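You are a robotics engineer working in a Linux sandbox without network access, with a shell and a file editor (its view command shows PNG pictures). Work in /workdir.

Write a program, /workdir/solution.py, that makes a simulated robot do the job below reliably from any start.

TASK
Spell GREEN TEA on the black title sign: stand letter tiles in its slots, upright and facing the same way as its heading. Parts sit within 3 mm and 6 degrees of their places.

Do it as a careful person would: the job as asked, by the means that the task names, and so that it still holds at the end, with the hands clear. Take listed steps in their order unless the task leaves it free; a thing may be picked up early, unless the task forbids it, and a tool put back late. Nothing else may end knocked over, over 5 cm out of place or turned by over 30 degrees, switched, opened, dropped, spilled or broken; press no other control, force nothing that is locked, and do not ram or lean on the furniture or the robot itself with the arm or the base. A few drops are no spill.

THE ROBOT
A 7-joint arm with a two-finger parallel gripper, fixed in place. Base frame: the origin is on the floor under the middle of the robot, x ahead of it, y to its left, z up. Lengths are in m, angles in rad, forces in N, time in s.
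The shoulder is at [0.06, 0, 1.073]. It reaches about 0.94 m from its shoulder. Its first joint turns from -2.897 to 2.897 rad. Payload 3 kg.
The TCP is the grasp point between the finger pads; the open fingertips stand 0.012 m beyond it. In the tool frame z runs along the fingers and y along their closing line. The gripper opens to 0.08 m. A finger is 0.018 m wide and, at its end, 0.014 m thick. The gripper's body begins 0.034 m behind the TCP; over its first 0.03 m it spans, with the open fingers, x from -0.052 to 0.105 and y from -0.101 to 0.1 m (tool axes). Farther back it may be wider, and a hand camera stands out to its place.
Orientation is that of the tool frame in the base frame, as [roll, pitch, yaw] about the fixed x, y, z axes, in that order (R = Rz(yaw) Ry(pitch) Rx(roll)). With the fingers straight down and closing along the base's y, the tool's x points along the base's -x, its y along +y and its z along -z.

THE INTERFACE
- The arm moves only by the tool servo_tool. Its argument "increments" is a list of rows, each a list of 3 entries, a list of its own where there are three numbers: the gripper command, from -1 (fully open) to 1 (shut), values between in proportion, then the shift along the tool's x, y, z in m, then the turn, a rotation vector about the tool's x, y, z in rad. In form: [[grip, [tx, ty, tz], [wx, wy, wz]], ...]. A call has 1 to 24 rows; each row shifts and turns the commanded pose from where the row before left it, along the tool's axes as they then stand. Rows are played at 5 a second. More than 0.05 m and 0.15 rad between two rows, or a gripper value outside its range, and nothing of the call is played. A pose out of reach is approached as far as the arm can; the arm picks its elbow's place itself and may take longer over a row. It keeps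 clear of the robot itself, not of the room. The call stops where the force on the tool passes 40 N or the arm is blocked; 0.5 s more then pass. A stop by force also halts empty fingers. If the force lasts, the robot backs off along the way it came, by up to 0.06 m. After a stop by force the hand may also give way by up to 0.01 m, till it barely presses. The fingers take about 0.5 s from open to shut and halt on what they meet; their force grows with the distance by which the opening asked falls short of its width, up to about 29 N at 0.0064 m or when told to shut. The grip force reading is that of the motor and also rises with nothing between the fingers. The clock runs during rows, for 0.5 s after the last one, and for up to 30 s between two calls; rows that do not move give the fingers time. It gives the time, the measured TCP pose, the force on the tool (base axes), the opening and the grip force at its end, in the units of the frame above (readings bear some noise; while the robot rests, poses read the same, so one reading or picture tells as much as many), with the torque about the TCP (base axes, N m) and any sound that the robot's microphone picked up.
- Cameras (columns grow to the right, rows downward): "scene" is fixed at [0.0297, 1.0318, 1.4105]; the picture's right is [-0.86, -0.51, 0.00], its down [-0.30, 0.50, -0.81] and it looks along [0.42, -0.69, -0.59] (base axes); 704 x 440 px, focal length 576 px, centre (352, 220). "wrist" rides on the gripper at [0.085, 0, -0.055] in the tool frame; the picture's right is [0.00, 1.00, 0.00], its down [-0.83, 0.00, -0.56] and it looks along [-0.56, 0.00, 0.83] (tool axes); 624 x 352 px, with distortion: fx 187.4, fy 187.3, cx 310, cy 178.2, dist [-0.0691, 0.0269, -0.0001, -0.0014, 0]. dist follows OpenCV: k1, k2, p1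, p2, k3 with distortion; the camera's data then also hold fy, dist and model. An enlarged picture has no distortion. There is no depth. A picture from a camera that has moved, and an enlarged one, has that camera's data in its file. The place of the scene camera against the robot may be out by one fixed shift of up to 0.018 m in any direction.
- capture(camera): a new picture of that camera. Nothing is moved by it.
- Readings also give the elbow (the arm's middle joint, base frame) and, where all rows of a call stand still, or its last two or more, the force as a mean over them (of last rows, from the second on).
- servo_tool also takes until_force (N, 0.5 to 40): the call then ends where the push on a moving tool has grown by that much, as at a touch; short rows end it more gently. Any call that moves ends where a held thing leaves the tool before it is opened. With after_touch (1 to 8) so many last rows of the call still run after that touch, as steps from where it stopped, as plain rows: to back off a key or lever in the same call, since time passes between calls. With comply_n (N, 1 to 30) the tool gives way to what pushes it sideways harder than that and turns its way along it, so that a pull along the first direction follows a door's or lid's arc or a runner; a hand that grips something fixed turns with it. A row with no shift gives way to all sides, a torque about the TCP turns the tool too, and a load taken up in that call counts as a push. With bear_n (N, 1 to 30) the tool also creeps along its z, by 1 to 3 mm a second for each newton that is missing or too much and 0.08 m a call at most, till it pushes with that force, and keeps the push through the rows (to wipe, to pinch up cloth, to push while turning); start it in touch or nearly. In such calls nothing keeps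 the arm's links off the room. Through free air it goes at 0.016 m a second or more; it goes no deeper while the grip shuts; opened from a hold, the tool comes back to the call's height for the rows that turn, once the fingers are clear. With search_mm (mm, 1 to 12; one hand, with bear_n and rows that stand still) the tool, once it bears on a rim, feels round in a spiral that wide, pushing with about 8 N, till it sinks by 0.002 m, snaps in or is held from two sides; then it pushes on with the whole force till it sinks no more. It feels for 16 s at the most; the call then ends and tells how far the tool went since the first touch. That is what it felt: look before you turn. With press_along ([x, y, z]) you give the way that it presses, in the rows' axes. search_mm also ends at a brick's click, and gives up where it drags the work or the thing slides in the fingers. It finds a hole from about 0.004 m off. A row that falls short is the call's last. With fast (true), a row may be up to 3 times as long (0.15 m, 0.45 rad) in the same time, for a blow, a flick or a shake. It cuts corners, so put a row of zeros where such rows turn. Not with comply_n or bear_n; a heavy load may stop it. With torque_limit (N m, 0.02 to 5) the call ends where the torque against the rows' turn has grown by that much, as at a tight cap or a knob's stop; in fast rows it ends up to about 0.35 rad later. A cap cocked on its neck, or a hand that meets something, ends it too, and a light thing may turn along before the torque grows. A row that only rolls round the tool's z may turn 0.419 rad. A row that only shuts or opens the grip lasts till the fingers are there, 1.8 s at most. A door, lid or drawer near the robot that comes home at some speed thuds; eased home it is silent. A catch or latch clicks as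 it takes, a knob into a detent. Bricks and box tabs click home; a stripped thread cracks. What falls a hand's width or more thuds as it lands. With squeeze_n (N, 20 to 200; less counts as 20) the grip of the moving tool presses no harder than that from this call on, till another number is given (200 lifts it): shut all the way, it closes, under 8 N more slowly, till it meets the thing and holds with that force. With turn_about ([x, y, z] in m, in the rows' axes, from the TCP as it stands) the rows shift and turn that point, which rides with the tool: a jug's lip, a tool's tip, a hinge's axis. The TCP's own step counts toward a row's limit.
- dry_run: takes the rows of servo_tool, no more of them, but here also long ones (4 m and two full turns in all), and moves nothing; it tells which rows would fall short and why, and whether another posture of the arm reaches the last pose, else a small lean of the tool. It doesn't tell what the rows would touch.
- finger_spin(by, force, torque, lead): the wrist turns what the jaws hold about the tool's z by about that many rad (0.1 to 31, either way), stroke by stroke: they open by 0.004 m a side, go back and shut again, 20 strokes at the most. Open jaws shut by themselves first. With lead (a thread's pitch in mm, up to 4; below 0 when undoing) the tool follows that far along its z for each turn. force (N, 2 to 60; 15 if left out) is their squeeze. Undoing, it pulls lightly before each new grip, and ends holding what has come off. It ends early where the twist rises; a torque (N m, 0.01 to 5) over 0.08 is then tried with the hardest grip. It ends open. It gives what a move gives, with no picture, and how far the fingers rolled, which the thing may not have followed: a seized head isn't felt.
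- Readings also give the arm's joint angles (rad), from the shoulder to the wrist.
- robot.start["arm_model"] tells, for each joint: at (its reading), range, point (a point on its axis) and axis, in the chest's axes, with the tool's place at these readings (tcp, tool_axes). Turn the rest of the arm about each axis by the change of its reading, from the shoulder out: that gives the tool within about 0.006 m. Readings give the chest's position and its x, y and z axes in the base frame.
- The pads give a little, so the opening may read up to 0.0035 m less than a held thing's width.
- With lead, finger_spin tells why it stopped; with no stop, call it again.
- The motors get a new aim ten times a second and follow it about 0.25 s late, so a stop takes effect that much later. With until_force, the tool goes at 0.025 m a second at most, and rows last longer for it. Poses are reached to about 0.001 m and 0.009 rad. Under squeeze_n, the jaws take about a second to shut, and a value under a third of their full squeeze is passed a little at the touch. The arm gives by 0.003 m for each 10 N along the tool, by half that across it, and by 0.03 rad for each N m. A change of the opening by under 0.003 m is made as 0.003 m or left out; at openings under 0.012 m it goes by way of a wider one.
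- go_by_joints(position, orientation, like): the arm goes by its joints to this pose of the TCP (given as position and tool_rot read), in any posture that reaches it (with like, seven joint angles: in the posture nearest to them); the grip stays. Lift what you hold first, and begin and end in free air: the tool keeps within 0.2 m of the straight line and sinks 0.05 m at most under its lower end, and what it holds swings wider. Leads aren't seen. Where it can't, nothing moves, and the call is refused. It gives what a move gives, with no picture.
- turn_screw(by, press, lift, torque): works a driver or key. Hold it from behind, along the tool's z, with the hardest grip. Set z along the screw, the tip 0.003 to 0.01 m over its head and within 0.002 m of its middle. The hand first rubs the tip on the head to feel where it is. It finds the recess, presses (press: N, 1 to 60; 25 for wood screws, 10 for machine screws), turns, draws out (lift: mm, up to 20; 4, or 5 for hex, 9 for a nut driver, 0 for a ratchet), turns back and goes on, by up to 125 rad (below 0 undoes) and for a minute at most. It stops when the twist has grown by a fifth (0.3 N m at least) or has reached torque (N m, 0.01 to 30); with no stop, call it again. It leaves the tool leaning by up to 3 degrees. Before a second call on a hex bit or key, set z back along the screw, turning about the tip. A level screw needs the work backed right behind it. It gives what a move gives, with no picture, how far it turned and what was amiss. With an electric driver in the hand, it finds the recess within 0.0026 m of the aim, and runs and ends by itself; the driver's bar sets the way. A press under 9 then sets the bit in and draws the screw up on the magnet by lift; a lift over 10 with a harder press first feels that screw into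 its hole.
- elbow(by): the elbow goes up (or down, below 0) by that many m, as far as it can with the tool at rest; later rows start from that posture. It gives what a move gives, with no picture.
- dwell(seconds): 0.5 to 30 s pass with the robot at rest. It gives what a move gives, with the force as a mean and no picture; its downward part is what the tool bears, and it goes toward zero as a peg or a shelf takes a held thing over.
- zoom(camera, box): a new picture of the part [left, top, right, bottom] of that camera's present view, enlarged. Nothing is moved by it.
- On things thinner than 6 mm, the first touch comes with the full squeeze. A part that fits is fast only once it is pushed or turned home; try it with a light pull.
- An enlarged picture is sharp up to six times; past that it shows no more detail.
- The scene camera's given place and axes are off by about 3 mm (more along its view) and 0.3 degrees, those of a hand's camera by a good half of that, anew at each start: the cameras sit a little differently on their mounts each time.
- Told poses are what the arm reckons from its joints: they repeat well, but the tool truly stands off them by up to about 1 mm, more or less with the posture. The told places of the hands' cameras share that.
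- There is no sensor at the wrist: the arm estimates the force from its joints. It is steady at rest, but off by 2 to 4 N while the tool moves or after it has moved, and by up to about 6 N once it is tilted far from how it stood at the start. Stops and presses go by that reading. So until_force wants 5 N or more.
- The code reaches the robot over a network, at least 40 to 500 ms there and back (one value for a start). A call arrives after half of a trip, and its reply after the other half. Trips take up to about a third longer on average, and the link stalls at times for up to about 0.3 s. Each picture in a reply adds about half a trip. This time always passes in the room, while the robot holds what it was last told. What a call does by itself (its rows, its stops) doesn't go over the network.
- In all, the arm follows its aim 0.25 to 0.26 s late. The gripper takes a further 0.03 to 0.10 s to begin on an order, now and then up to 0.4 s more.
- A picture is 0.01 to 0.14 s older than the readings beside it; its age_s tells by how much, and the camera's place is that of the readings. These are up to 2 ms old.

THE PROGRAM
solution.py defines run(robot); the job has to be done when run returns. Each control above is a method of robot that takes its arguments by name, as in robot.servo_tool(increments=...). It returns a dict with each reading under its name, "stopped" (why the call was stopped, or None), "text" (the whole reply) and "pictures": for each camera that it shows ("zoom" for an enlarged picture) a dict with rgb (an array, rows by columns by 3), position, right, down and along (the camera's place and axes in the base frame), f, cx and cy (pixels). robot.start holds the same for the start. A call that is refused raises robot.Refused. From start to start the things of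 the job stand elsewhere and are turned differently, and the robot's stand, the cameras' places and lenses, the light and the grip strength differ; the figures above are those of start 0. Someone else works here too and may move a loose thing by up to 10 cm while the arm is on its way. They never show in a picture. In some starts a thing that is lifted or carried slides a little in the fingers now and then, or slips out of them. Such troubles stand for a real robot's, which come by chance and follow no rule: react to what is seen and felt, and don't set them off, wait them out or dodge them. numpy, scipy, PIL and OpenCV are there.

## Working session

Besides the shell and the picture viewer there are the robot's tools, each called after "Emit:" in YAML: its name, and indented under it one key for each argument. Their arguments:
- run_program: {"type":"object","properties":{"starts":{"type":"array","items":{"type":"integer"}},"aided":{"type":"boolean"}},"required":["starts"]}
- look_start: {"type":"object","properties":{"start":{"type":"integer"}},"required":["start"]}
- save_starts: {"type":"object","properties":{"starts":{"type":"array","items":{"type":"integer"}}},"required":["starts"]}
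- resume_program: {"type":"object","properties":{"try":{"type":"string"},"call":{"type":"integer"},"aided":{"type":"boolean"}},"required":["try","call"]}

Start 0 reads:
clock: 0.0
position: [0.1517, 0.5331, 1.155]
tool_rot: [-3.142, 0.0, 3.142]
force: [0.0, 0.0, 0.0]
wrist_torque: [0.0, 0.0, 0.0]
grip_width: 0.0799
gripper_force: 0.1
joint angles: [1.365, -0.066, 0.035, 1.93, 0.002, 1.278, 1.398]
elbow: [0.07, 0.0611, 1.3938]
chest position: [0.0002, 0.0, 1.073]
chest axes: [[1.0, 0.0004, 0.0], [-0.0004, 1.0, 0.0], [0.0, 0.0, 1.0]]
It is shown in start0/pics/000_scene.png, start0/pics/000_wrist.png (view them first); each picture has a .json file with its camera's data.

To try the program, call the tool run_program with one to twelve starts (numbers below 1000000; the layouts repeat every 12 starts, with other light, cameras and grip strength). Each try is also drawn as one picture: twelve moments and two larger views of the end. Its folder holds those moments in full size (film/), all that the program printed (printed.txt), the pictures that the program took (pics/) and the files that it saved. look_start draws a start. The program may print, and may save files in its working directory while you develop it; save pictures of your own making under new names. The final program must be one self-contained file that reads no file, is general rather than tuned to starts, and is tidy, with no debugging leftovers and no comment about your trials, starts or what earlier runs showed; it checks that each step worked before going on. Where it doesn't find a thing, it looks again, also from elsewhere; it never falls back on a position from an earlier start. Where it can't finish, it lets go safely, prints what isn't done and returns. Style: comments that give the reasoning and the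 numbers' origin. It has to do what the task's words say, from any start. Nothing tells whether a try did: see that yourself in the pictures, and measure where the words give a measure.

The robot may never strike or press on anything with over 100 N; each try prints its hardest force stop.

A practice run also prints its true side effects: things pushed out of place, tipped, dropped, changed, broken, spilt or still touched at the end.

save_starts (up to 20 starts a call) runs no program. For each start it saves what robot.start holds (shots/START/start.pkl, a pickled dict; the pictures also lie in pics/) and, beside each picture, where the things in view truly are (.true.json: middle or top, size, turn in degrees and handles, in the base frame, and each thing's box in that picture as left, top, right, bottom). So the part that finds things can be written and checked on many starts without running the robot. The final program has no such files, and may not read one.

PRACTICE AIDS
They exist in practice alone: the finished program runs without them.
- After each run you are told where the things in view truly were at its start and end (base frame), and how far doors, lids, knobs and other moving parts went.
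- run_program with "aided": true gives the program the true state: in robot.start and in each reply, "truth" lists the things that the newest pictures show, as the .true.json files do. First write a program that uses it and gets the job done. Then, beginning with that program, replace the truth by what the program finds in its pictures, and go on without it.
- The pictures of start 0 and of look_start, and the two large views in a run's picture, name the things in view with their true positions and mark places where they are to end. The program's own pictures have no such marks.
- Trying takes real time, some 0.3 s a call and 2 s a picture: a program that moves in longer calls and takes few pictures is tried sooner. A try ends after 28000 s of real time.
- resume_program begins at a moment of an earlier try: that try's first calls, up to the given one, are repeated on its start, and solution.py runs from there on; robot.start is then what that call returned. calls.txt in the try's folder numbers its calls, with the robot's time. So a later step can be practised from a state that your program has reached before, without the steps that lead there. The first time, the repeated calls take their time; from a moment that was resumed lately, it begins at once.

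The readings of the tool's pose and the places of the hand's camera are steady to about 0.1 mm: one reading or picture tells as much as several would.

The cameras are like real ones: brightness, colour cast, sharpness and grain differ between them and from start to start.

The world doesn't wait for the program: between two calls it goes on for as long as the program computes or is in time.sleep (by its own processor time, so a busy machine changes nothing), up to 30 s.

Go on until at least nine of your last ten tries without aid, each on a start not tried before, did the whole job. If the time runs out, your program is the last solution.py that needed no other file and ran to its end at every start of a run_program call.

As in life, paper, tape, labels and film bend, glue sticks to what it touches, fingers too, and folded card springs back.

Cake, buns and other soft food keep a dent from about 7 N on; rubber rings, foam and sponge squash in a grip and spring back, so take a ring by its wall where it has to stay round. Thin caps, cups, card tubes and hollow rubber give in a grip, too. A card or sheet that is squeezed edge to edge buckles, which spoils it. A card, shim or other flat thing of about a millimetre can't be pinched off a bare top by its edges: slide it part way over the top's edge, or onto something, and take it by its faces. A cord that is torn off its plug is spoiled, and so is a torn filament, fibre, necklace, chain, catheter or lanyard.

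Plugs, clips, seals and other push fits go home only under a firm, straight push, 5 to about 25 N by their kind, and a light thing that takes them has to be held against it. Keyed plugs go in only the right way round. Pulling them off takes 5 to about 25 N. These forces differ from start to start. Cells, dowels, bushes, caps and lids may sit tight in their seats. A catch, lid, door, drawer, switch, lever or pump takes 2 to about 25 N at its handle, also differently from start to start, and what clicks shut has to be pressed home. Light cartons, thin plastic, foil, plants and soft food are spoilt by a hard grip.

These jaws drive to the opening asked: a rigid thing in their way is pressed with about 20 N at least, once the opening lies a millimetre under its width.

View /workdir/start0/pics/000_scene.png

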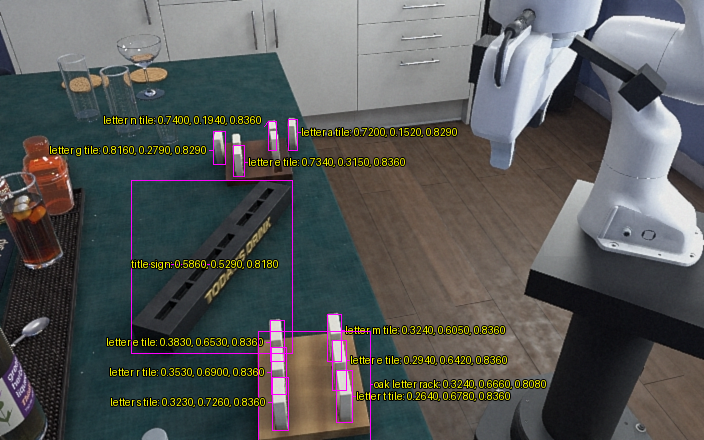

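View /workdir/start0/pics/000_wrist.png

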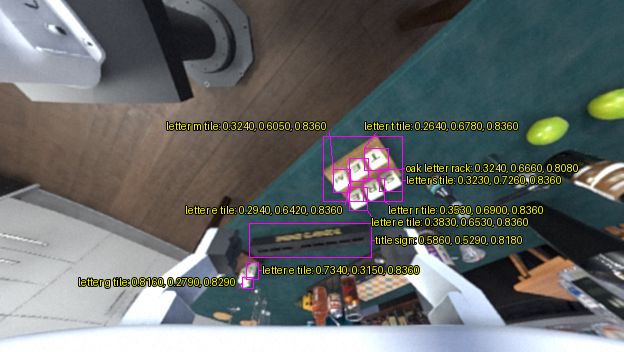

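```bash
cd /workdir; ls -laR . | head -50; cat start0/pics/*.json; nproc; free -g; python3 -c "import cv2, scipy, numpy, PIL; print(cv2.__version__, scipy.__version__, numpy.__version__, PIL.__version__)"; python3 --version
```

```text
.:
total 16
drwxr-xr-x  4 agent agent 4096 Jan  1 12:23 .
drwxr-xr-x 22 root  root  4096 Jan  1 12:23 ..
drwxr-xr-x  2 agent agent 4096 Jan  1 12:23 pics
drwxr-xr-x  3 agent agent 4096 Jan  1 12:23 start0

./pics:
total 8
drwxr-xr-x 2 agent agent 4096 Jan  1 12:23 .
drwxr-xr-x 4 agent agent 4096 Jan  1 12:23 ..

./start0:
total 12
drwxr-xr-x 3 agent agent 4096 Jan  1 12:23 .
drwxr-xr-x 4 agent agent 4096 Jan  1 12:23 ..
drwxr-xr-x 2 agent agent 4096 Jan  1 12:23 pics

./start0/pics:
total 804
drwxr-xr-x 2 agent agent   4096 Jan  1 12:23 .
drwxr-xr-x 3 agent agent   4096 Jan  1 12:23 ..
-rw-r--r-- 1 agent agent    197 Jan  1  1970 000_scene.json
-rw-r--r-- 1 agent agent 475357 Jan  1  1970 000_scene.png
-rw-r--r-- 1 agent agent    273 Jan  1  1970 000_wrist.json
-rw-r--r-- 1 agent agent 326728 Jan  1  1970 000_wrist.png
{"position": [0.0297, 1.0318, 1.4105], "right": [-0.8572, -0.5149, 0.0], "down": [-0.3022, 0.5032, -0.8096], "along": [0.4169, -0.694, -0.587], "f": 575.6, "cx": 352.0, "cy": 220.0, "age_s": 0.024}{"position": [0.0675, 0.5323, 1.2091], "right": [0.0002, 1.0, 0.0008], "down": [0.8264, -0.0007, 0.563], "along": [0.563, 0.0005, -0.8264], "f": 187.4, "cx": 310.0, "cy": 178.2, "fy": 187.3, "dist": [-0.0691, 0.0269, -0.0001, -0.0014, 0], "model": "radial", "age_s": 0.024}2
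               total        used        free      shared  buff/cache   available
Mem:               3           0           3           0           0           3
Swap:              0           0           0
4.12.0 1.16.1 2.3.5 12.3.0
Python 3.13.15
```

Emit:
save_starts:
  starts: [0,1,2,3,4,5,6,7,8,9,10,11]

```text
shots/0: start.pkl, pics/000_scene.true.json, pics/000_wrist.true.json
shots/1: start.pkl, pics/000_scene.true.json, pics/000_wrist.true.json
shots/2: start.pkl, pics/000_scene.true.json, pics/000_wrist.true.json
shots/3: start.pkl, pics/000_scene.true.json, pics/000_wrist.true.json
shots/4: start.pkl, pics/000_scene.true.json, pics/000_wrist.true.json
shots/5: start.pkl, pics/000_scene.true.json, pics/000_wrist.true.json
shots/6: start.pkl, pics/000_scene.true.json, pics/000_wrist.true.json
shots/7: start.pkl, pics/000_scene.true.json, pics/000_wrist.true.json
shots/8: start.pkl, pics/000_scene.true.json, pics/000_wrist.true.json
shots/9: start.pkl, pics/000_scene.true.json, pics/000_wrist.true.json
shots/10: start.pkl, pics/000_scene.true.json, pics/000_wrist.true.json
shots/11: start.pkl, pics/000_scene.true.json, pics/000_wrist.true.json
```

Emit:
look_start:
  start: 1

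```text
clock: 0.0
position: [0.3138, 0.3696, 1.1266]
tool_rot: [3.142, 0.0, 3.141]
force: [0.0, 0.0, 0.0]
wrist_torque: [0.0, 0.0, 0.0]
grip_width: 0.0801
gripper_force: 0.1
joint angles: [0.935, -0.337, 0.03, 2.285, 0.01, 1.194, 0.96]
elbow: [0.042, -0.02, 1.398]
chest position: [0.0, 0.0001, 1.073]
chest axes: [[1.0, 0.0, 0.0], [0.0, 1.0, 0.0], [0.0, 0.0, 1.0]]
pictures: runs/002_start1/pics/000_scene.png, runs/002_start1/pics/000_wrist.png
```

```bash
cd /workdir; ls -R shots/0 runs; cat shots/0/pics/000_scene.true.json; echo; cat shots/0/pics/000_wrist.true.json; echo; python3 -c "
import pickle
d=pickle.load(open('shots/0/start.pkl','rb'))
for k,v in d.items():
    if k=='pictures':
        for c,p in v.items():
            print(c,{a:(b if a!='rgb' else b.shape) for a,b in p.items()})
    else: print(k,repr(v))
"
```

```text
runs:
002_start1

runs/002_start1:
pics

runs/002_start1/pics:
000_scene.json
000_scene.png
000_wrist.json
000_wrist.png

shots/0:
pics
start.pkl

shots/0/pics:
000_scene.json
000_scene.png
000_scene.true.json
000_wrist.json
000_wrist.png
000_wrist.true.json
{"time_s": 0.0, "things": [{"name": "title sign", "centre": [0.586, 0.529, 0.818], "size": [0.39, 0.062, 0.036], "yaw": -79.0, "tilt": 0, "foot_top_z": [0.8, 0.836], "box": [131, 180, 292, 353]}, {"name": "letter g tile", "centre": [0.816, 0.279, 0.829], "size": [0.036, 0.014, 0.058], "yaw": 126.0, "tilt": 0, "foot_top_z": [0.8, 0.858], "box": [213, 131, 225, 164]}, {"name": "letter r tile", "centre": [0.353, 0.69, 0.836], "size": [0.036, 0.014, 0.058], "yaw": -51.0, "tilt": 0, "foot_top_z": [0.807, 0.865], "box": [271, 347, 286, 394]}, {"name": "letter e tile", "centre": [0.294, 0.642, 0.836], "size": [0.036, 0.014, 0.058], "yaw": -51.0, "tilt": 0, "foot_top_z": [0.807, 0.865], "box": [332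, 340, 346, 390]}, {"name": "letter e tile", "centre": [0.383, 0.653, 0.836], "size": [0.036, 0.014, 0.058], "yaw": -51.0, "tilt": 0, "foot_top_z": [0.807, 0.865], "box": [270, 320, 284, 361]}, {"name": "letter n tile", "centre": [0.74, 0.194, 0.836], "size": [0.036, 0.014, 0.058], "yaw": -48.0, "tilt": 0, "foot_top_z": [0.807, 0.865], "box": [268, 121, 276, 150]}, {"name": "letter t tile", "centre": [0.264, 0.678, 0.836], "size": [0.036, 0.014, 0.058], "yaw": -51.0, "tilt": 0, "foot_top_z": [0.807, 0.865], "box": [336, 370, 352, 422]}, {"name": "letter e tile", "centre": [0.734, 0.315, 0.836], "size": [0.036, 0.014, 0.058], "yaw": -48.0, "tilt": 0, "foot_top_z": [0.807, 0.865], "box": [233, 145, 244, 176]}, {"name": "letter a tile", "centre": [0.72, 0.152, 0.829], "size": [0.036, 0.014, 0.058], "yaw": 124.0, "tilt": 0, "foot_top_z": [0.8, 0.858], "box": [288, 119, 297, 150]}, {"name": "letter m tile", "centre": [0.324, 0.605, 0.836], "size": [0.036, 0.014, 0.058], "yaw": -51.0, "tilt": 0, "foot_top_z": [0.807, 0.865], "box": [327, 314, 341, 361]}, {"name": "oak letter rack", "centre": [0.324, 0.666, 0.808], "size": [0.152, 0.13, 0.016], "yaw": -51.0, "tilt": 0, "foot_top_z": [0.8, 0.816], "box": [258, 331, 370, 440]}, {"name": "letter s tile", "centre": [0.323, 0.726, 0.836], "size": [0.036, 0.014, 0.058], "yaw": -51.0, "tilt": 0, "foot_top_z": [0.807, 0.865], "box": [272, 377, 288, 430]}]}
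{"time_s": 0.0, "things": [{"name": "title sign", "centre": [0.586, 0.529, 0.818], "size": [0.39, 0.062, 0.036], "yaw": -79.0, "tilt": 0, "foot_top_z": [0.8, 0.836], "box": [249, 223, 371, 257]}, {"name": "letter g tile", "centre": [0.816, 0.279, 0.829], "size": [0.036, 0.014, 0.058], "yaw": 126.0, "tilt": 0, "foot_top_z": [0.8, 0.858], "box": [242, 277, 253, 288]}, {"name": "letter r tile", "centre": [0.353, 0.69, 0.836], "size": [0.036, 0.014, 0.058], "yaw": -51.0, "tilt": 0, "foot_top_z": [0.807, 0.865], "box": [363, 178, 384, 201]}, {"name": "letter e tile", "centre": [0.294, 0.642, 0.836], "size": [0.036, 0.014, 0.058], "yaw": -51.0, "tilt": 0, "foot_top_z": [0.807, 0.865], "box": [349, 158, 368, 181]}, {"name": "letter e tile", "centre": [0.383, 0.653, 0.836], "size": [0.036, 0.014, 0.058], "yaw": -51.0, "tilt": 0, "foot_top_z": [0.807, 0.865], "box": [349, 187, 367, 210]}, {"name": "letter n tile", "centre": [0.74, 0.194, 0.836], "size": [0.036, 0.014, 0.058], "yaw": -48.0, "tilt": 0, "foot_top_z": [0.807, 0.865]}, {"name": "letter t tile", "centre": [0.264, 0.678, 0.836], "size": [0.036, 0.014, 0.058], "yaw": -51.0, "tilt": 0, "foot_top_z": [0.807, 0.865], "box": [364, 148, 388, 170]}, {"name": "letter e tile", "centre": [0.734, 0.315, 0.836], "size": [0.036, 0.014, 0.058], "yaw": -48.0, "tilt": 0, "foot_top_z": [0.807, 0.865], "box": [246, 262, 258, 279]}, {"name": "letter a tile", "centre": [0.72, 0.152, 0.829], "size": [0.036, 0.014, 0.058], "yaw": 124.0, "tilt": 0, "foot_top_z": [0.8, 0.858]}, {"name": "letter m tile", "centre": [0.324, 0.605, 0.836], "size": [0.036, 0.014, 0.058], "yaw": -51.0, "tilt": 0, "foot_top_z": [0.807, 0.865], "box": [333, 169, 350, 192]}, {"name": "oak letter rack", "centre": [0.324, 0.666, 0.808], "size": [0.152, 0.13, 0.016], "yaw":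 -51.0, "tilt": 0, "foot_top_z": [0.8, 0.816], "box": [323, 136, 402, 201]}, {"name": "letter s tile", "centre": [0.323, 0.726, 0.836], "size": [0.036, 0.014, 0.058], "yaw": -51.0, "tilt": 0, "foot_top_z": [0.807, 0.865], "box": [379, 169, 402, 191]}]}
stopped None
text 'clock: 0.0\nposition: [0.1517, 0.5331, 1.155]\ntool_rot: [-3.142, 0.0, 3.142]\nforce: [0.0, 0.0, 0.0]\nwrist_torque: [0.0, 0.0, 0.0]\ngrip_width: 0.0799\ngripper_force: 0.1\njoint angles: [1.365, -0.066, 0.035, 1.93, 0.002, 1.278, 1.398]\nelbow: [0.07, 0.0611, 1.3938]\nchest position: [0.0002, 0.0, 1.073]\nchest axes: [[1.0, 0.0004, 0.0], [-0.0004, 1.0, 0.0], [0.0, 0.0, 1.0]]'
clock 0.0
position [0.1517, 0.5331, 1.155]
tool_rot [-3.142, 0.0, 3.142]
force [0.0, 0.0, 0.0]
wrist_torque [0.0, 0.0, 0.0]
grip_width 0.0799
gripper_force 0.1
joint angles [1.365, -0.066, 0.035, 1.93, 0.002, 1.278, 1.398]
elbow [0.07, 0.0611, 1.3938]
chest position [0.0002, 0.0, 1.073]
chest axes [[1.0, 0.0004, 0.0], [-0.0004, 1.0, 0.0], [0.0, 0.0, 1.0]]
scene {'position': array([0.0297, 1.0318, 1.4105]), 'right': array([-0.8572, -0.5149,  0.    ]), 'down': array([-0.3022,  0.5032, -0.8096]), 'along': array([ 0.4169, -0.694 , -0.587 ]), 'f': 575.6, 'cx': 352.0, 'cy': 220.0, 'age_s': 0.024, 'rgb': (440, 704, 3)}
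wrist {'position': array([0.0675, 0.5323, 1.2091]), 'right': array([2.e-04, 1.e+00, 8.e-04]), 'down': array([ 8.264e-01, -7.000e-04,  5.630e-01]), 'along': array([ 5.630e-01,  5.000e-04, -8.264e-01]), 'f': 187.4, 'cx': 310.0, 'cy': 178.2, 'fy': 187.3, 'dist': array([-0.0691,  0.0269, -0.0001, -0.0014,  0.    ]), 'model': 'radial', 'age_s': 0.024, 'rgb': (352, 624, 3)}
arm_model {'at': [1.36415, -0.06632, 0.03491, 1.93033, 0.00175, 1.27688, 1.39801], 'range': [[-2.86234, 2.86234], [-1.72788, 1.72788], [-2.86234, 2.86234], [0.10472, 3.03687], [-2.86234, 2.86234], [-0.57596, 3.12414], [-3.64774, 2.07694]], 'point': [[0.06, 0.0, 0.0], [0.06, 0.0, 0.0], [0.0557, -0.0205, 0.3153], [0.0698, 0.0606, 0.3208], [0.1368, 0.4463, 0.2887], [0.1368, 0.4463, 0.2887], [0.152, 0.533, 0.1818]], 'axis': [[0.0, 0.0, 1.0], [-0.9787, 0.2052, 0.0], [-0.0136, -0.0648, 0.9978], [-0.9853, 0.1711, -0.0023], [0.1644, 0.9431, -0.2891], [-0.9852, 0.1716, -0.0006], [0.0007, 0.0004, -1.0]], 'slides': [False, False, False, False, False, False, False], 'tcp': [0.1521, 0.5331, 0.0818], 'tool_axes': [[-1.0, -0.0003, -0.0007], [-0.0003, 1.0, 0.0004], [0.0007, 0.0004, -1.0]]}
```

View /workdir/runs/002_start1/pics/000_scene.png

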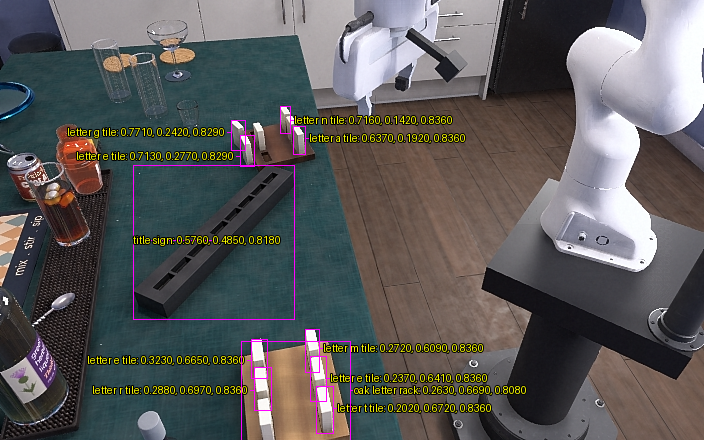

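View /workdir/runs/002_start1/pics/000_wrist.png

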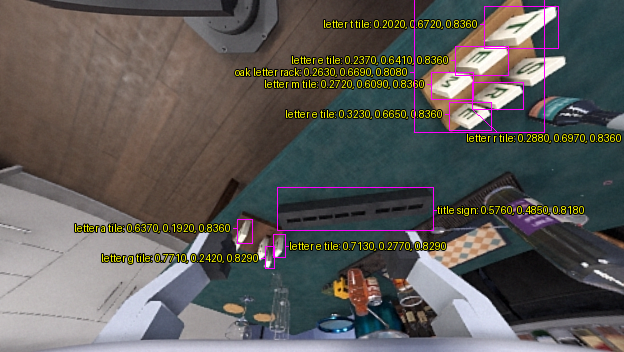

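```bash
cd /workdir; python3 -c "
import json,pickle
for s in range(12):
    d=pickle.load(open(f'shots/{s}/start.pkl','rb'))
    print('==',s,d['position'],d['tool_rot'],d['joint angles'], d['pictures']['scene']['position'],d['pictures']['scene']['along'],d['pictures']['scene']['f'],d['pictures']['wrist']['f'],d['pictures']['wrist']['dist'])
    seen=set()
    for c in ('scene','wrist'):
        t=json.load(open(f'shots/{s}/pics/000_{c}.true.json'))
        for th in t['things']:
            k=(th['name'],tuple(th['centre']))
            if k in seen: continue
            seen.add(k)
            print('  ',c[0],th['name'],th['centre'],th['size'],th['yaw'],th['tilt'],th['foot_top_z'],[k for k in th if k not in ('name','centre','size','yaw','tilt','foot_top_z','box')])
"
mkdir -p dev; python3 -c "
import pickle,numpy as np
from PIL import Image
for cam in ('scene','wrist'):
  for g in range(2):
    ims=[pickle.load(open(f'shots/{s}/start.pkl','rb'))['pictures'][cam]['rgb'] for s in range(6*g,6*g+6)]
    Image.fromarray(np.vstack([np.hstack(ims[i:i+2]) for i in (0,2,4)])).save(f'dev/{cam}{g}.png')
"
```

```text
== 0 [0.1517, 0.5331, 1.155] [-3.142, 0.0, 3.142] [1.365, -0.066, 0.035, 1.93, 0.002, 1.278, 1.398] [0.0297 1.0318 1.4105] [ 0.4169 -0.694  -0.587 ] 575.6 187.4 [-0.0691  0.0269 -0.0001 -0.0014  0.    ]
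   s title sign [0.586, 0.529, 0.818] [0.39, 0.062, 0.036] -79.0 0 [0.8, 0.836] []
   s letter g tile [0.816, 0.279, 0.829] [0.036, 0.014, 0.058] 126.0 0 [0.8, 0.858] []
   s letter r tile [0.353, 0.69, 0.836] [0.036, 0.014, 0.058] -51.0 0 [0.807, 0.865] []
   s letter e tile [0.294, 0.642, 0.836] [0.036, 0.014, 0.058] -51.0 0 [0.807, 0.865] []
   s letter e tile [0.383, 0.653, 0.836] [0.036, 0.014, 0.058] -51.0 0 [0.807, 0.865] []
   s letter n tile [0.74, 0.194, 0.836] [0.036, 0.014, 0.058] -48.0 0 [0.807, 0.865] []
   s letter t tile [0.264, 0.678, 0.836] [0.036, 0.014, 0.058] -51.0 0 [0.807, 0.865] []
   s letter e tile [0.734, 0.315, 0.836] [0.036, 0.014, 0.058] -48.0 0 [0.807, 0.865] []
   s letter a tile [0.72, 0.152, 0.829] [0.036, 0.014, 0.058] 124.0 0 [0.8, 0.858] []
   s letter m tile [0.324, 0.605, 0.836] [0.036, 0.014, 0.058] -51.0 0 [0.807, 0.865] []
   s oak letter rack [0.324, 0.666, 0.808] [0.152, 0.13, 0.016] -51.0 0 [0.8, 0.816] []
   s letter s tile [0.323, 0.726, 0.836] [0.036, 0.014, 0.058] -51.0 0 [0.807, 0.865] []
== 1 [0.3138, 0.3696, 1.1266] [3.142, 0.0, 3.141] [0.935, -0.337, 0.03, 2.285, 0.01, 1.194, 0.96] [-0.0367  0.9653  1.477 ] [ 0.4317 -0.6198 -0.6553] 537.6 187.4 [-0.0691  0.0269 -0.0001 -0.0014  0.    ]
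   s title sign [0.576, 0.485, 0.818] [0.39, 0.062, 0.036] 98.0 0 [0.8, 0.836] []
   s letter g tile [0.771, 0.242, 0.829] [0.036, 0.014, 0.058] -19.0 0 [0.8, 0.858] []
   s letter r tile [0.288, 0.697, 0.836] [0.036, 0.014, 0.058] -42.0 0 [0.807, 0.865] []
   s letter e tile [0.237, 0.641, 0.836] [0.036, 0.014, 0.058] -42.0 0 [0.807, 0.865] []
   s letter e tile [0.323, 0.665, 0.836] [0.036, 0.014, 0.058] -42.0 0 [0.807, 0.865] []
   s letter n tile [0.716, 0.142, 0.836] [0.036, 0.014, 0.058] -32.0 0 [0.807, 0.865] []
   s letter t tile [0.202, 0.672, 0.836] [0.036, 0.014, 0.058] -42.0 0 [0.807, 0.865] []
   s letter e tile [0.713, 0.277, 0.829] [0.036, 0.014, 0.058] -32.0 0 [0.8, 0.858] []
   s letter a tile [0.637, 0.192, 0.836] [0.036, 0.014, 0.058] -32.0 0 [0.807, 0.865] []
   s letter m tile [0.272, 0.609, 0.836] [0.036, 0.014, 0.058] -42.0 0 [0.807, 0.865] []
   s oak letter rack [0.263, 0.669, 0.808] [0.152, 0.13, 0.016] -42.0 0 [0.8, 0.816] []
== 2 [0.3833, 0.1536, 1.1047] [-3.141, 0.0, -3.141] [0.405, -0.623, 0.033, 2.574, 0.021, 1.19, 0.424] [-0.1159  0.68    1.5239] [ 0.6795 -0.2883 -0.6747] 496.5 187.4 [-0.0691  0.0269 -0.0001 -0.0014  0.    ]
   s title sign [0.712, 0.446, 0.818] [0.39, 0.062, 0.036] -122.0 0 [0.8, 0.836] []
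   s letter g tile [0.863, 0.282, 0.836] [0.036, 0.014, 0.058] -43.0 0 [0.807, 0.865] []
   s letter r tile [0.392, 0.714, 0.836] [0.036, 0.014, 0.058] -66.0 0 [0.807, 0.865] []
   s letter e tile [0.323, 0.683, 0.836] [0.036, 0.014, 0.058] -66.0 0 [0.807, 0.865] []
   s letter e tile [0.411, 0.672, 0.836] [0.036, 0.014, 0.058] -66.0 0 [0.807, 0.865] []
   s letter n tile [0.812, 0.227, 0.836] [0.036, 0.014, 0.058] -43.0 0 [0.807, 0.865] []
   s letter t tile [0.303, 0.726, 0.836] [0.036, 0.014, 0.058] -66.0 0 [0.807, 0.865] []
   s letter e tile [0.795, 0.346, 0.836] [0.036, 0.014, 0.058] -43.0 0 [0.807, 0.865] []
   s letter a tile [0.743, 0.291, 0.836] [0.036, 0.014, 0.058] -43.0 0 [0.807, 0.865] []
== 3 [0.2146, 0.4683, 1.0825] [-3.142, 0.0, -3.141] [1.244, -0.171, 0.007, 2.234, 0.002, 1.077, 1.251] [ 0.9779 -0.2121  1.5322] [-0.4445  0.6068 -0.659 ] 448.4 187.4 [-0.0691  0.0269 -0.0001 -0.0014  0.    ]
   s title sign [0.554, 0.555, 0.818] [0.39, 0.062, 0.036] 77.0 0 [0.8, 0.836] []
   s letter g tile [0.787, 0.29, 0.836] [0.036, 0.014, 0.058] -36.0 0 [0.807, 0.865] []
   s letter r tile [0.363, 0.701, 0.836] [0.036, 0.014, 0.058] -54.0 0 [0.807, 0.865] []
   s letter e tile [0.302, 0.656, 0.836] [0.036, 0.014, 0.058] -54.0 0 [0.807, 0.865] []
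   s letter e tile [0.391, 0.663, 0.836] [0.036, 0.014, 0.058] -54.0 0 [0.807, 0.865] []
   s letter n tile [0.785, 0.093, 0.829] [0.036, 0.014, 0.058] -13.0 0 [0.8, 0.858] []
   s letter t tile [0.205, 0.672, 0.829] [0.036, 0.014, 0.058] 129.0 0 [0.8, 0.858] []
   s letter e tile [0.711, 0.346, 0.836] [0.036, 0.014, 0.058] -36.0 0 [0.807, 0.865] []
   s letter a tile [0.666, 0.284, 0.836] [0.036, 0.014, 0.058] -36.0 0 [0.807, 0.865] []
   s letter m tile [0.33, 0.618, 0.836] [0.036, 0.014, 0.058] -54.0 0 [0.807, 0.865] []
   s oak letter rack [0.333, 0.678, 0.808] [0.152, 0.13, 0.016] -54.0 0 [0.8, 0.816] []
   s letter s tile [0.336, 0.739, 0.836] [0.036, 0.014, 0.058] -54.0 0 [0.807, 0.865] []
== 4 [0.517, 0.0581, 1.0529] [-3.141, 0.0, -3.14] [0.11, -0.239, 0.016, 2.384, 0.003, 0.995, 0.122] [-0.0866  0.9797  1.4411] [ 0.5014 -0.6097 -0.6139] 539.6 187.4 [-0.0691  0.0269 -0.0001 -0.0014  0.    ]
   s title sign [0.602, 0.55, 0.818] [0.39, 0.062, 0.036] -74.0 0 [0.8, 0.836] []
   s letter g tile [0.79, 0.233, 0.836] [0.036, 0.014, 0.058] -41.0 0 [0.807, 0.865] []
   s letter r tile [0.29, 0.705, 0.836] [0.036, 0.014, 0.058] -54.0 0 [0.807, 0.865] []
   s letter e tile [0.229, 0.659, 0.836] [0.036, 0.014, 0.058] -54.0 0 [0.807, 0.865] []
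   s letter e tile [0.318, 0.667, 0.836] [0.036, 0.014, 0.058] -54.0 0 [0.807, 0.865] []
   s letter n tile [0.741, 0.175, 0.836] [0.036, 0.014, 0.058] -41.0 0 [0.807, 0.865] []
   s letter t tile [0.201, 0.697, 0.836] [0.036, 0.014, 0.058] -54.0 0 [0.807, 0.865] []
   s letter e tile [0.719, 0.294, 0.836] [0.036, 0.014, 0.058] -41.0 0 [0.807, 0.865] []
   s letter a tile [0.669, 0.236, 0.836] [0.036, 0.014, 0.058] -41.0 0 [0.807, 0.865] []
   s letter k tile [0.705, 0.206, 0.836] [0.036, 0.014, 0.058] -41.0 0 [0.807, 0.865] []
   s walnut letter rack [0.73, 0.235, 0.808] [0.152, 0.13, 0.016] -41.0 0 [0.8, 0.816] []
   s letter l tile [0.754, 0.264, 0.836] [0.036, 0.014, 0.058] -41.0 0 [0.807, 0.865] []
== 5 [0.5489, 0.0075, 1.0493] [3.142, 0.0, 3.14] [0.016, -0.148, 0.0, 2.3, 0.0, 0.991, 0.016] [-0.105   0.4674  1.5473] [ 0.6454 -0.1853 -0.741 ] 604.4 187.4 [-0.0691  0.0269 -0.0001 -0.0014  0.    ]
   s title sign [0.521, 0.442, 0.818] [0.39, 0.062, 0.036] 44.0 0 [0.8, 0.836] []
   s letter g tile [0.781, 0.064, 0.836] [0.036, 0.014, 0.058] -49.0 0 [0.807, 0.865] []
   s letter r tile [0.396, 0.501, 0.836] [0.036, 0.014, 0.058] -47.0 0 [0.807, 0.865] []
   s letter e tile [0.275, 0.467, 0.829] [0.036, 0.014, 0.058] 134.0 0 [0.8, 0.858] []
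   s letter e tile [0.428, 0.467, 0.836] [0.036, 0.014, 0.058] -47.0 0 [0.807, 0.865] []
   s letter n tile [0.723, 0.014, 0.836] [0.036, 0.014, 0.058] -49.0 0 [0.807, 0.865] []
   s letter t tile [0.318, 0.422, 0.829] [0.036, 0.014, 0.058] -46.0 0 [0.8, 0.858] []
   s letter e tile [0.819, 0.122, 0.829] [0.036, 0.014, 0.058] -78.0 0 [0.8, 0.858] []
   s letter a tile [0.662, 0.085, 0.836] [0.036, 0.014, 0.058] -49.0 0 [0.807, 0.865] []
   s letter k tile [0.693, 0.05, 0.836] [0.036, 0.014, 0.058] -49.0 0 [0.807, 0.865] []
   s walnut letter rack [0.722, 0.075, 0.808] [0.152, 0.13, 0.016] -49.0 0 [0.8, 0.816] []
   s letter l tile [0.75, 0.099, 0.836] [0.036, 0.014, 0.058] -49.0 0 [0.807, 0.865] []
== 6 [0.2171, 0.47, 1.1259] [-3.142, 0.0, 3.142] [1.234, -0.194, 0.012, 2.145, 0.002, 1.19, 1.246] [ 0.9096 -0.0535  1.588 ] [-0.5032  0.4292 -0.75  ] 429.6 187.4 [-0.0691  0.0269 -0.0001 -0.0014  0.    ]
   s title sign [0.509, 0.467, 0.818] [0.39, 0.062, 0.036] -34.0 0 [0.8, 0.836] []
   s letter g tile [0.738, 0.193, 0.836] [0.036, 0.014, 0.058] -21.0 0 [0.807, 0.865] []
   s letter r tile [0.257, 0.673, 0.836] [0.036, 0.014, 0.058] -35.0 0 [0.807, 0.865] []
   s letter e tile [0.214, 0.61, 0.836] [0.036, 0.014, 0.058] -35.0 0 [0.807, 0.865] []
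   s letter e tile [0.296, 0.646, 0.836] [0.036, 0.014, 0.058] -35.0 0 [0.807, 0.865] []
   s letter n tile [0.711, 0.122, 0.836] [0.036, 0.014, 0.058] -21.0 0 [0.807, 0.865] []
   s letter t tile [0.134, 0.62, 0.829] [0.036, 0.014, 0.058] 147.0 0 [0.8, 0.858] []
   s letter e tile [0.65, 0.227, 0.836] [0.036, 0.014, 0.058] -21.0 0 [0.807, 0.865] []
   s letter a tile [0.623, 0.156, 0.836] [0.036, 0.014, 0.058] -21.0 0 [0.807, 0.865] []
   s letter m tile [0.253, 0.583, 0.836] [0.036, 0.014, 0.058] -35.0 0 [0.807, 0.865] []
   s oak letter rack [0.236, 0.641, 0.808] [0.152, 0.13, 0.016] -35.0 0 [0.8, 0.816] []
   s letter s tile [0.219, 0.699, 0.836] [0.036, 0.014, 0.058] -35.0 0 [0.807, 0.865] []
   s bottle cap [0.284, 0.798, 0.916] [0.023, 0.023, 0.033] -35.0 0 [0.899, 0.932] []
   s bitters bottle [0.284, 0.798, 0.865] [0.044, 0.044, 0.129] -35.0 0 [0.8, 0.929] []
== 7 [0.3877, 0.3411, 1.1536] [-3.141, 0.002, 3.14] [0.799, -0.272, 0.005, 2.155, 0.0, 1.258, 0.806] [-0.1148  0.9502  1.4623] [ 0.4976 -0.5918 -0.6341] 555.0 187.4 [-0.0691  0.0269 -0.0001 -0.0014  0.    ]
   s title sign [0.504, 0.534, 0.818] [0.39, 0.062, 0.036] -159.0 0 [0.8, 0.836] []
   s letter g tile [0.77, 0.249, 0.829] [0.036, 0.014, 0.058] 129.0 0 [0.8, 0.858] []
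   s letter r tile [0.153, 0.648, 0.829] [0.036, 0.014, 0.058] -83.0 0 [0.8, 0.858] []
   s letter e tile [0.24, 0.621, 0.836] [0.036, 0.014, 0.058] -67.0 0 [0.807, 0.865] []
   s letter e tile [0.328, 0.607, 0.836] [0.036, 0.014, 0.058] -67.0 0 [0.807, 0.865] []
   s letter n tile [0.706, 0.152, 0.836] [0.036, 0.014, 0.058] -45.0 0 [0.807, 0.865] []
   s letter t tile [0.222, 0.664, 0.836] [0.036, 0.014, 0.058] -67.0 0 [0.807, 0.865] []
   s letter e tile [0.717, 0.3, 0.829] [0.036, 0.014, 0.058] 140.0 0 [0.8, 0.858] []
   s letter a tile [0.593, 0.323, 0.829] [0.036, 0.014, 0.058] 148.0 0 [0.8, 0.858] []
   s letter m tile [0.258, 0.578, 0.836] [0.036, 0.014, 0.058] -67.0 0 [0.807, 0.865] []
== 8 [0.0996, 0.4453, 1.073] [-3.14, -0.002, -3.142] [1.246, -0.309, 0.222, 2.391, 0.079, 1.054, 1.419] [ 0.6789 -0.2586  1.6838] [-0.1562  0.606  -0.78  ] 486.4 187.4 [-0.0691  0.0269 -0.0001 -0.0014  0.    ]
   s title sign [0.636, 0.481, 0.818] [0.39, 0.062, 0.036] -179.0 0 [0.8, 0.836] []
   s letter g tile [0.893, 0.164, 0.836] [0.036, 0.014, 0.058] -59.0 0 [0.807, 0.865] []
   s letter r tile [0.395, 0.634, 0.836] [0.036, 0.014, 0.058] -42.0 0 [0.807, 0.865] []
   s letter e tile [0.344, 0.578, 0.836] [0.036, 0.014, 0.058] -42.0 0 [0.807, 0.865] []
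   s letter e tile [0.43, 0.602, 0.836] [0.036, 0.014, 0.058] -42.0 0 [0.807, 0.865] []
   s letter n tile [0.848, 0.09, 0.829] [0.036, 0.014, 0.058] -148.0 0 [0.8, 0.858] []
   s letter t tile [0.26, 0.604, 0.829] [0.036, 0.014, 0.058] -72.0 0 [0.8, 0.858] []
   s letter e tile [0.845, 0.245, 0.836] [0.036, 0.014, 0.058] -59.0 0 [0.807, 0.865] []
   s letter a tile [0.729, 0.217, 0.829] [0.036, 0.014, 0.058] -68.0 0 [0.8, 0.858] []
   s letter m tile [0.379, 0.546, 0.836] [0.036, 0.014, 0.058] -42.0 0 [0.807, 0.865] []
   s oak letter rack [0.37, 0.606, 0.808] [0.152, 0.13, 0.016] -43.0 0 [0.8, 0.816] []
   s letter s tile [0.361, 0.666, 0.836] [0.036, 0.014, 0.058] -42.0 0 [0.807, 0.865] []
== 9 [-0.0674, 0.4163, 1.125] [3.14, 0.002, -3.14] [1.328, -0.431, 0.475, 2.323, 0.204, 1.21, 1.693] [-0.1168  0.9009  1.6079] [ 0.5329 -0.3934 -0.7492] 604.4 187.4 [-0.0691  0.0269 -0.0001 -0.0014  0.    ]
   s title sign [0.476, 0.627, 0.818] [0.39, 0.062, 0.036] 53.0 0 [0.8, 0.836] []
   s letter g tile [0.786, 0.262, 0.836] [0.036, 0.014, 0.058] -65.0 0 [0.807, 0.865] []
   s letter r tile [0.302, 0.757, 0.836] [0.036, 0.014, 0.058] -28.0 0 [0.807, 0.865] []
   s letter e tile [0.266, 0.69, 0.836] [0.036, 0.014, 0.058] -28.0 0 [0.807, 0.865] []
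   s letter e tile [0.344, 0.735, 0.836] [0.036, 0.014, 0.058] -28.0 0 [0.807, 0.865] []
   s letter n tile [0.717, 0.23, 0.836] [0.036, 0.014, 0.058] -65.0 0 [0.807, 0.865] []
   s letter t tile [0.225, 0.713, 0.836] [0.036, 0.014, 0.058] -28.0 0 [0.807, 0.865] []
   s letter e tile [0.747, 0.347, 0.836] [0.036, 0.014, 0.058] -65.0 0 [0.807, 0.865] []
   s letter a tile [0.678, 0.315, 0.836] [0.036, 0.014, 0.058] -65.0 0 [0.807, 0.865] []
== 10 [0.3957, 0.2273, 1.0535] [-3.142, 0.0, -3.142] [0.593, -0.414, 0.002, 2.548, 0.002, 1.007, 0.593] [0.3168 0.9656 1.6054] [ 0.0899 -0.6307 -0.7708] 604.4 187.4 [-0.0691  0.0269 -0.0001 -0.0014  0.    ]
   s title sign [0.532, 0.484, 0.818] [0.39, 0.062, 0.036] -142.0 0 [0.8, 0.836] []
   s letter g tile [0.903, 0.117, 0.829] [0.036, 0.014, 0.058] 133.0 0 [0.8, 0.858] []
   s letter r tile [0.4, 0.608, 0.829] [0.036, 0.014, 0.058] -70.0 0 [0.8, 0.858] []
   s letter e tile [0.326, 0.512, 0.836] [0.036, 0.014, 0.058] -43.0 0 [0.807, 0.865] []
   s letter e tile [0.412, 0.535, 0.836] [0.036, 0.014, 0.058] -43.0 0 [0.807, 0.865] []
   s letter n tile [0.774, 0.039, 0.836] [0.036, 0.014, 0.058] -55.0 0 [0.807, 0.865] []
   s letter t tile [0.291, 0.544, 0.836] [0.036, 0.014, 0.058] -43.0 0 [0.807, 0.865] []
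   s letter e tile [0.781, 0.16, 0.836] [0.036, 0.014, 0.058] -55.0 0 [0.807, 0.865] []
   s letter a tile [0.719, 0.116, 0.836] [0.036, 0.014, 0.058] -55.0 0 [0.807, 0.865] []
   s letter m tile [0.36, 0.48, 0.836] [0.036, 0.014, 0.058] -43.0 0 [0.807, 0.865] []
   s oak letter rack [0.352, 0.54, 0.808] [0.152, 0.13, 0.016] -43.0 0 [0.8, 0.816] []
   s letter s tile [0.344, 0.6, 0.836] [0.036, 0.014, 0.058] -43.0 0 [0.807, 0.865] []
   s letter k tile [0.746, 0.077, 0.836] [0.036, 0.014, 0.058] -55.0 0 [0.807, 0.865] []
== 11 [0.1798, 0.4756, 1.0681] [-3.142, 0.0, -3.142] [1.319, -0.166, 0.005, 2.267, 0.002, 1.04, 1.323] [ 0.5769 -0.4237  1.4855] [-0.0901  0.7937 -0.6016] 551.8 187.4 [-0.0691  0.0269 -0.0001 -0.0014  0.    ]
   s title sign [0.609, 0.467, 0.818] [0.39, 0.062, 0.036] -88.0 0 [0.8, 0.836] []
   s letter g tile [0.84, 0.113, 0.836] [0.036, 0.014, 0.058] -51.0 0 [0.807, 0.865] []
   s letter r tile [0.348, 0.568, 0.836] [0.036, 0.014, 0.058] -45.0 0 [0.807, 0.865] []
   s letter e tile [0.294, 0.514, 0.836] [0.036, 0.014, 0.058] -45.0 0 [0.807, 0.865] []
   s letter e tile [0.255, 0.613, 0.829] [0.036, 0.014, 0.058] -148.0 0 [0.8, 0.858] []
   s letter n tile [0.781, 0.065, 0.836] [0.036, 0.014, 0.058] -51.0 0 [0.807, 0.865] []
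   s letter t tile [0.261, 0.547, 0.836] [0.036, 0.014, 0.058] -45.0 0 [0.807, 0.865] []
   s letter e tile [0.78, 0.185, 0.836] [0.036, 0.014, 0.058] -51.0 0 [0.807, 0.865] []
   s letter a tile [0.721, 0.137, 0.836] [0.036, 0.014, 0.058] -51.0 0 [0.807, 0.865] []
   s letter m tile [0.327, 0.481, 0.836] [0.036, 0.014, 0.058] -45.0 0 [0.807, 0.865] []
   s letter s tile [0.315, 0.601, 0.836] [0.036, 0.014, 0.058] -45.0 0 [0.807, 0.865] []
   s oak letter rack [0.321, 0.541, 0.808] [0.152, 0.13, 0.016] -45.0 0 [0.8, 0.816] []
   s bottle cap [0.39, 0.763, 0.916] [0.023, 0.023, 0.033] -35.0 0 [0.899, 0.932] []
   s bitters bottle [0.39, 0.763, 0.865] [0.044, 0.044, 0.129] -35.0 0 [0.8, 0.929] []
```

View /workdir/dev/scene0.png

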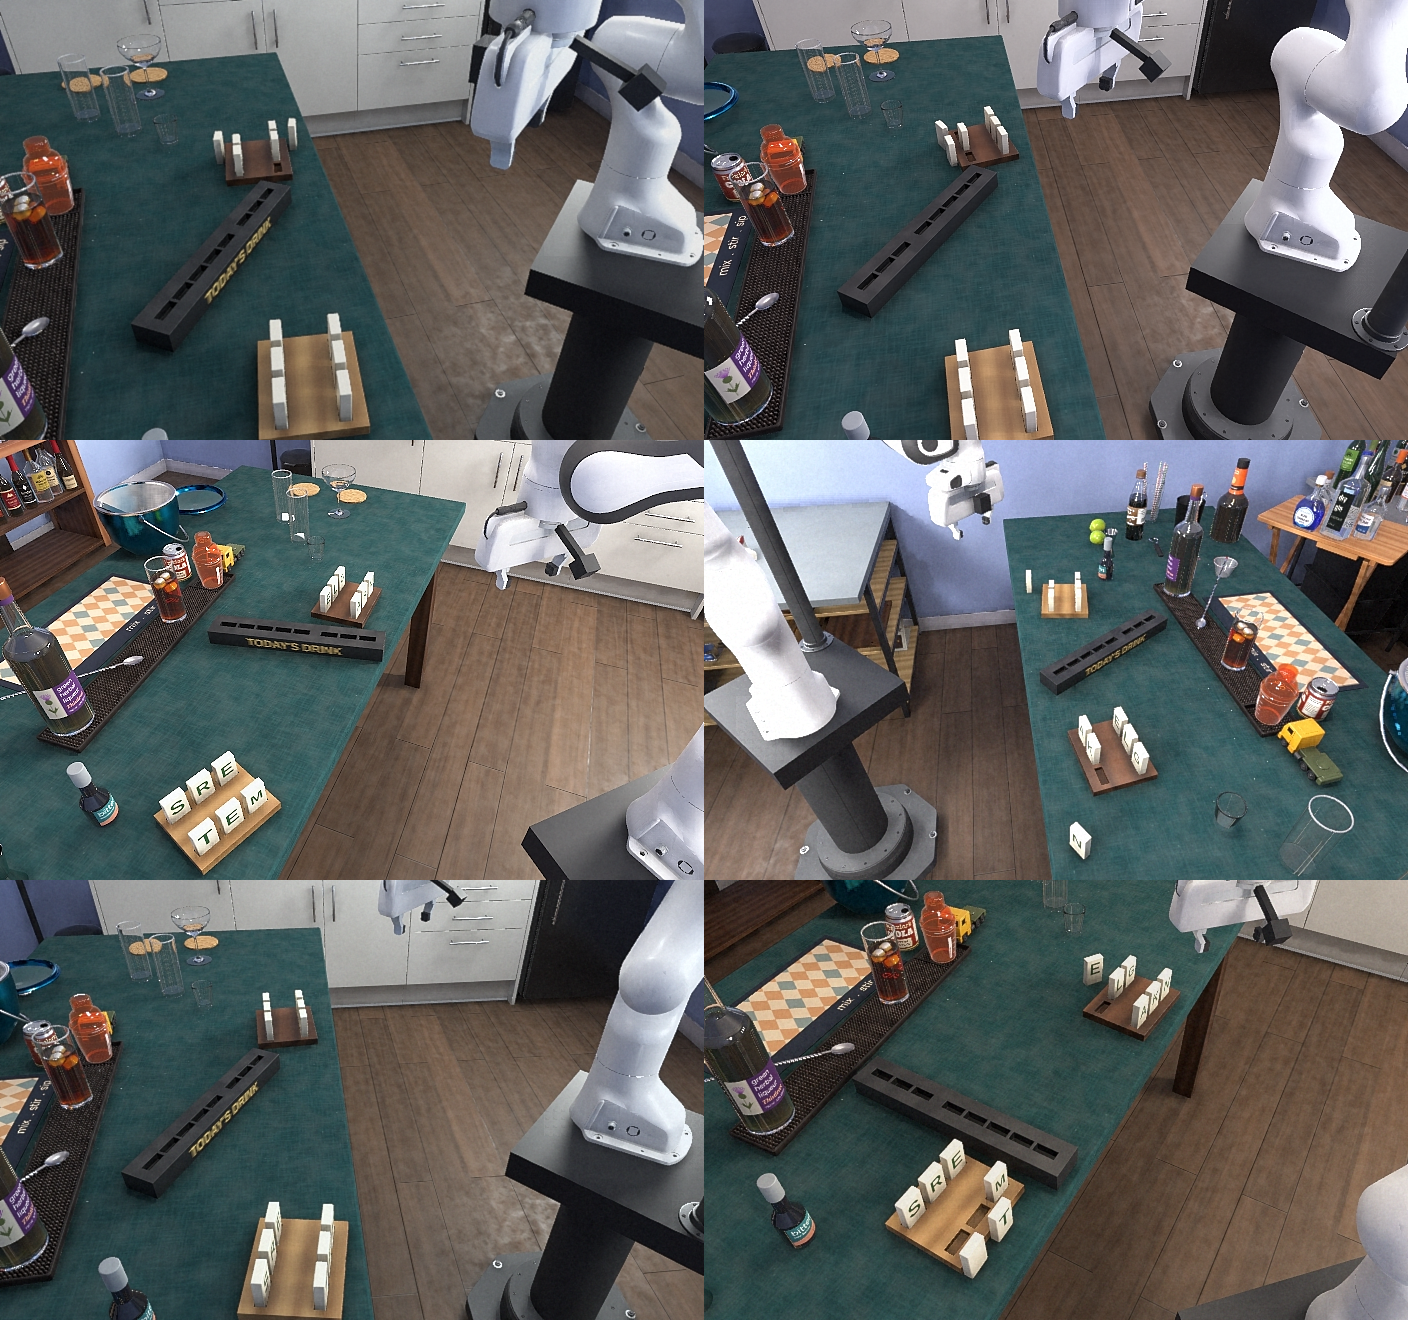

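View /workdir/dev/scene1.png

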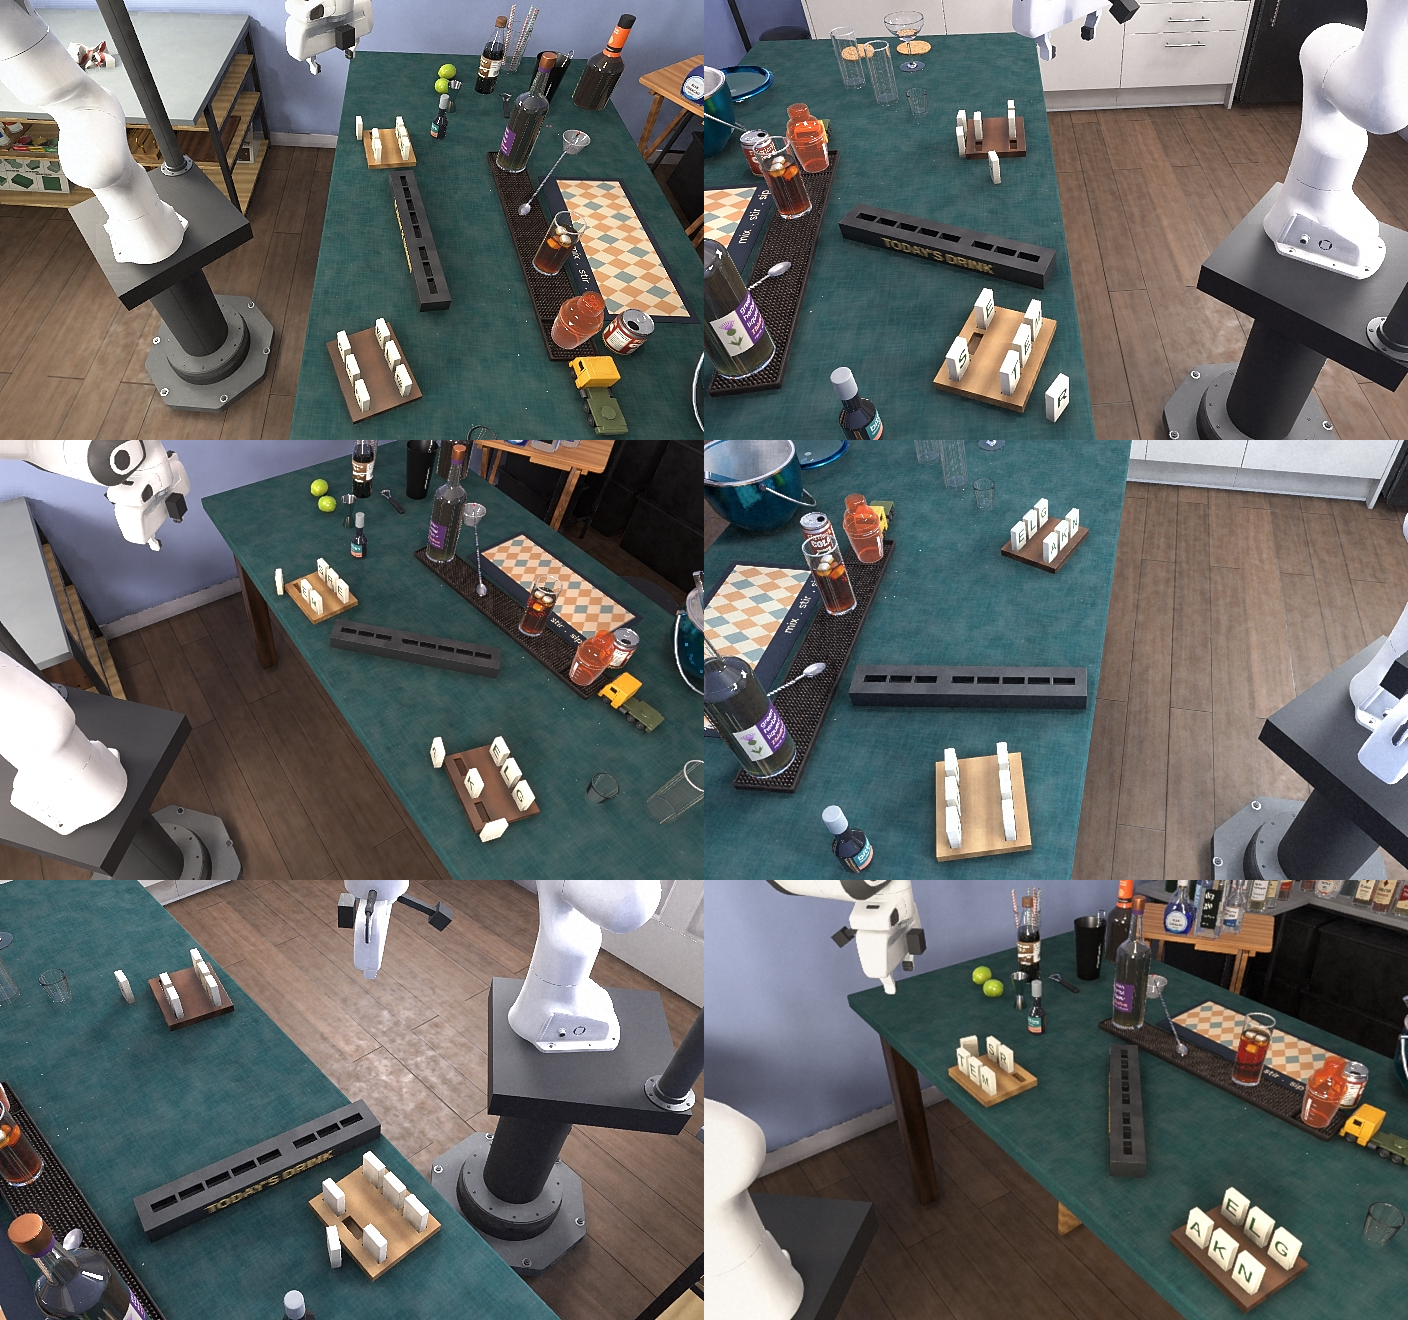

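Emit:
save_starts:
  starts: [12,13,14,15,16,17,18,19,20,21,22,23]

```text
shots/12: start.pkl, pics/000_scene.true.json, pics/000_wrist.true.json
shots/13: start.pkl, pics/000_scene.true.json, pics/000_wrist.true.json
shots/14: start.pkl, pics/000_scene.true.json, pics/000_wrist.true.json
shots/15: start.pkl, pics/000_scene.true.json, pics/000_wrist.true.json
shots/16: start.pkl, pics/000_scene.true.json, pics/000_wrist.true.json
shots/17: start.pkl, pics/000_scene.true.json, pics/000_wrist.true.json
shots/18: start.pkl, pics/000_scene.true.json, pics/000_wrist.true.json
shots/19: start.pkl, pics/000_scene.true.json, pics/000_wrist.true.json
shots/20: start.pkl, pics/000_scene.true.json, pics/000_wrist.true.json
shots/21: start.pkl, pics/000_scene.true.json, pics/000_wrist.true.json
shots/22: start.pkl, pics/000_scene.true.json, pics/000_wrist.true.json
shots/23: start.pkl, pics/000_scene.true.json, pics/000_wrist.true.json
```

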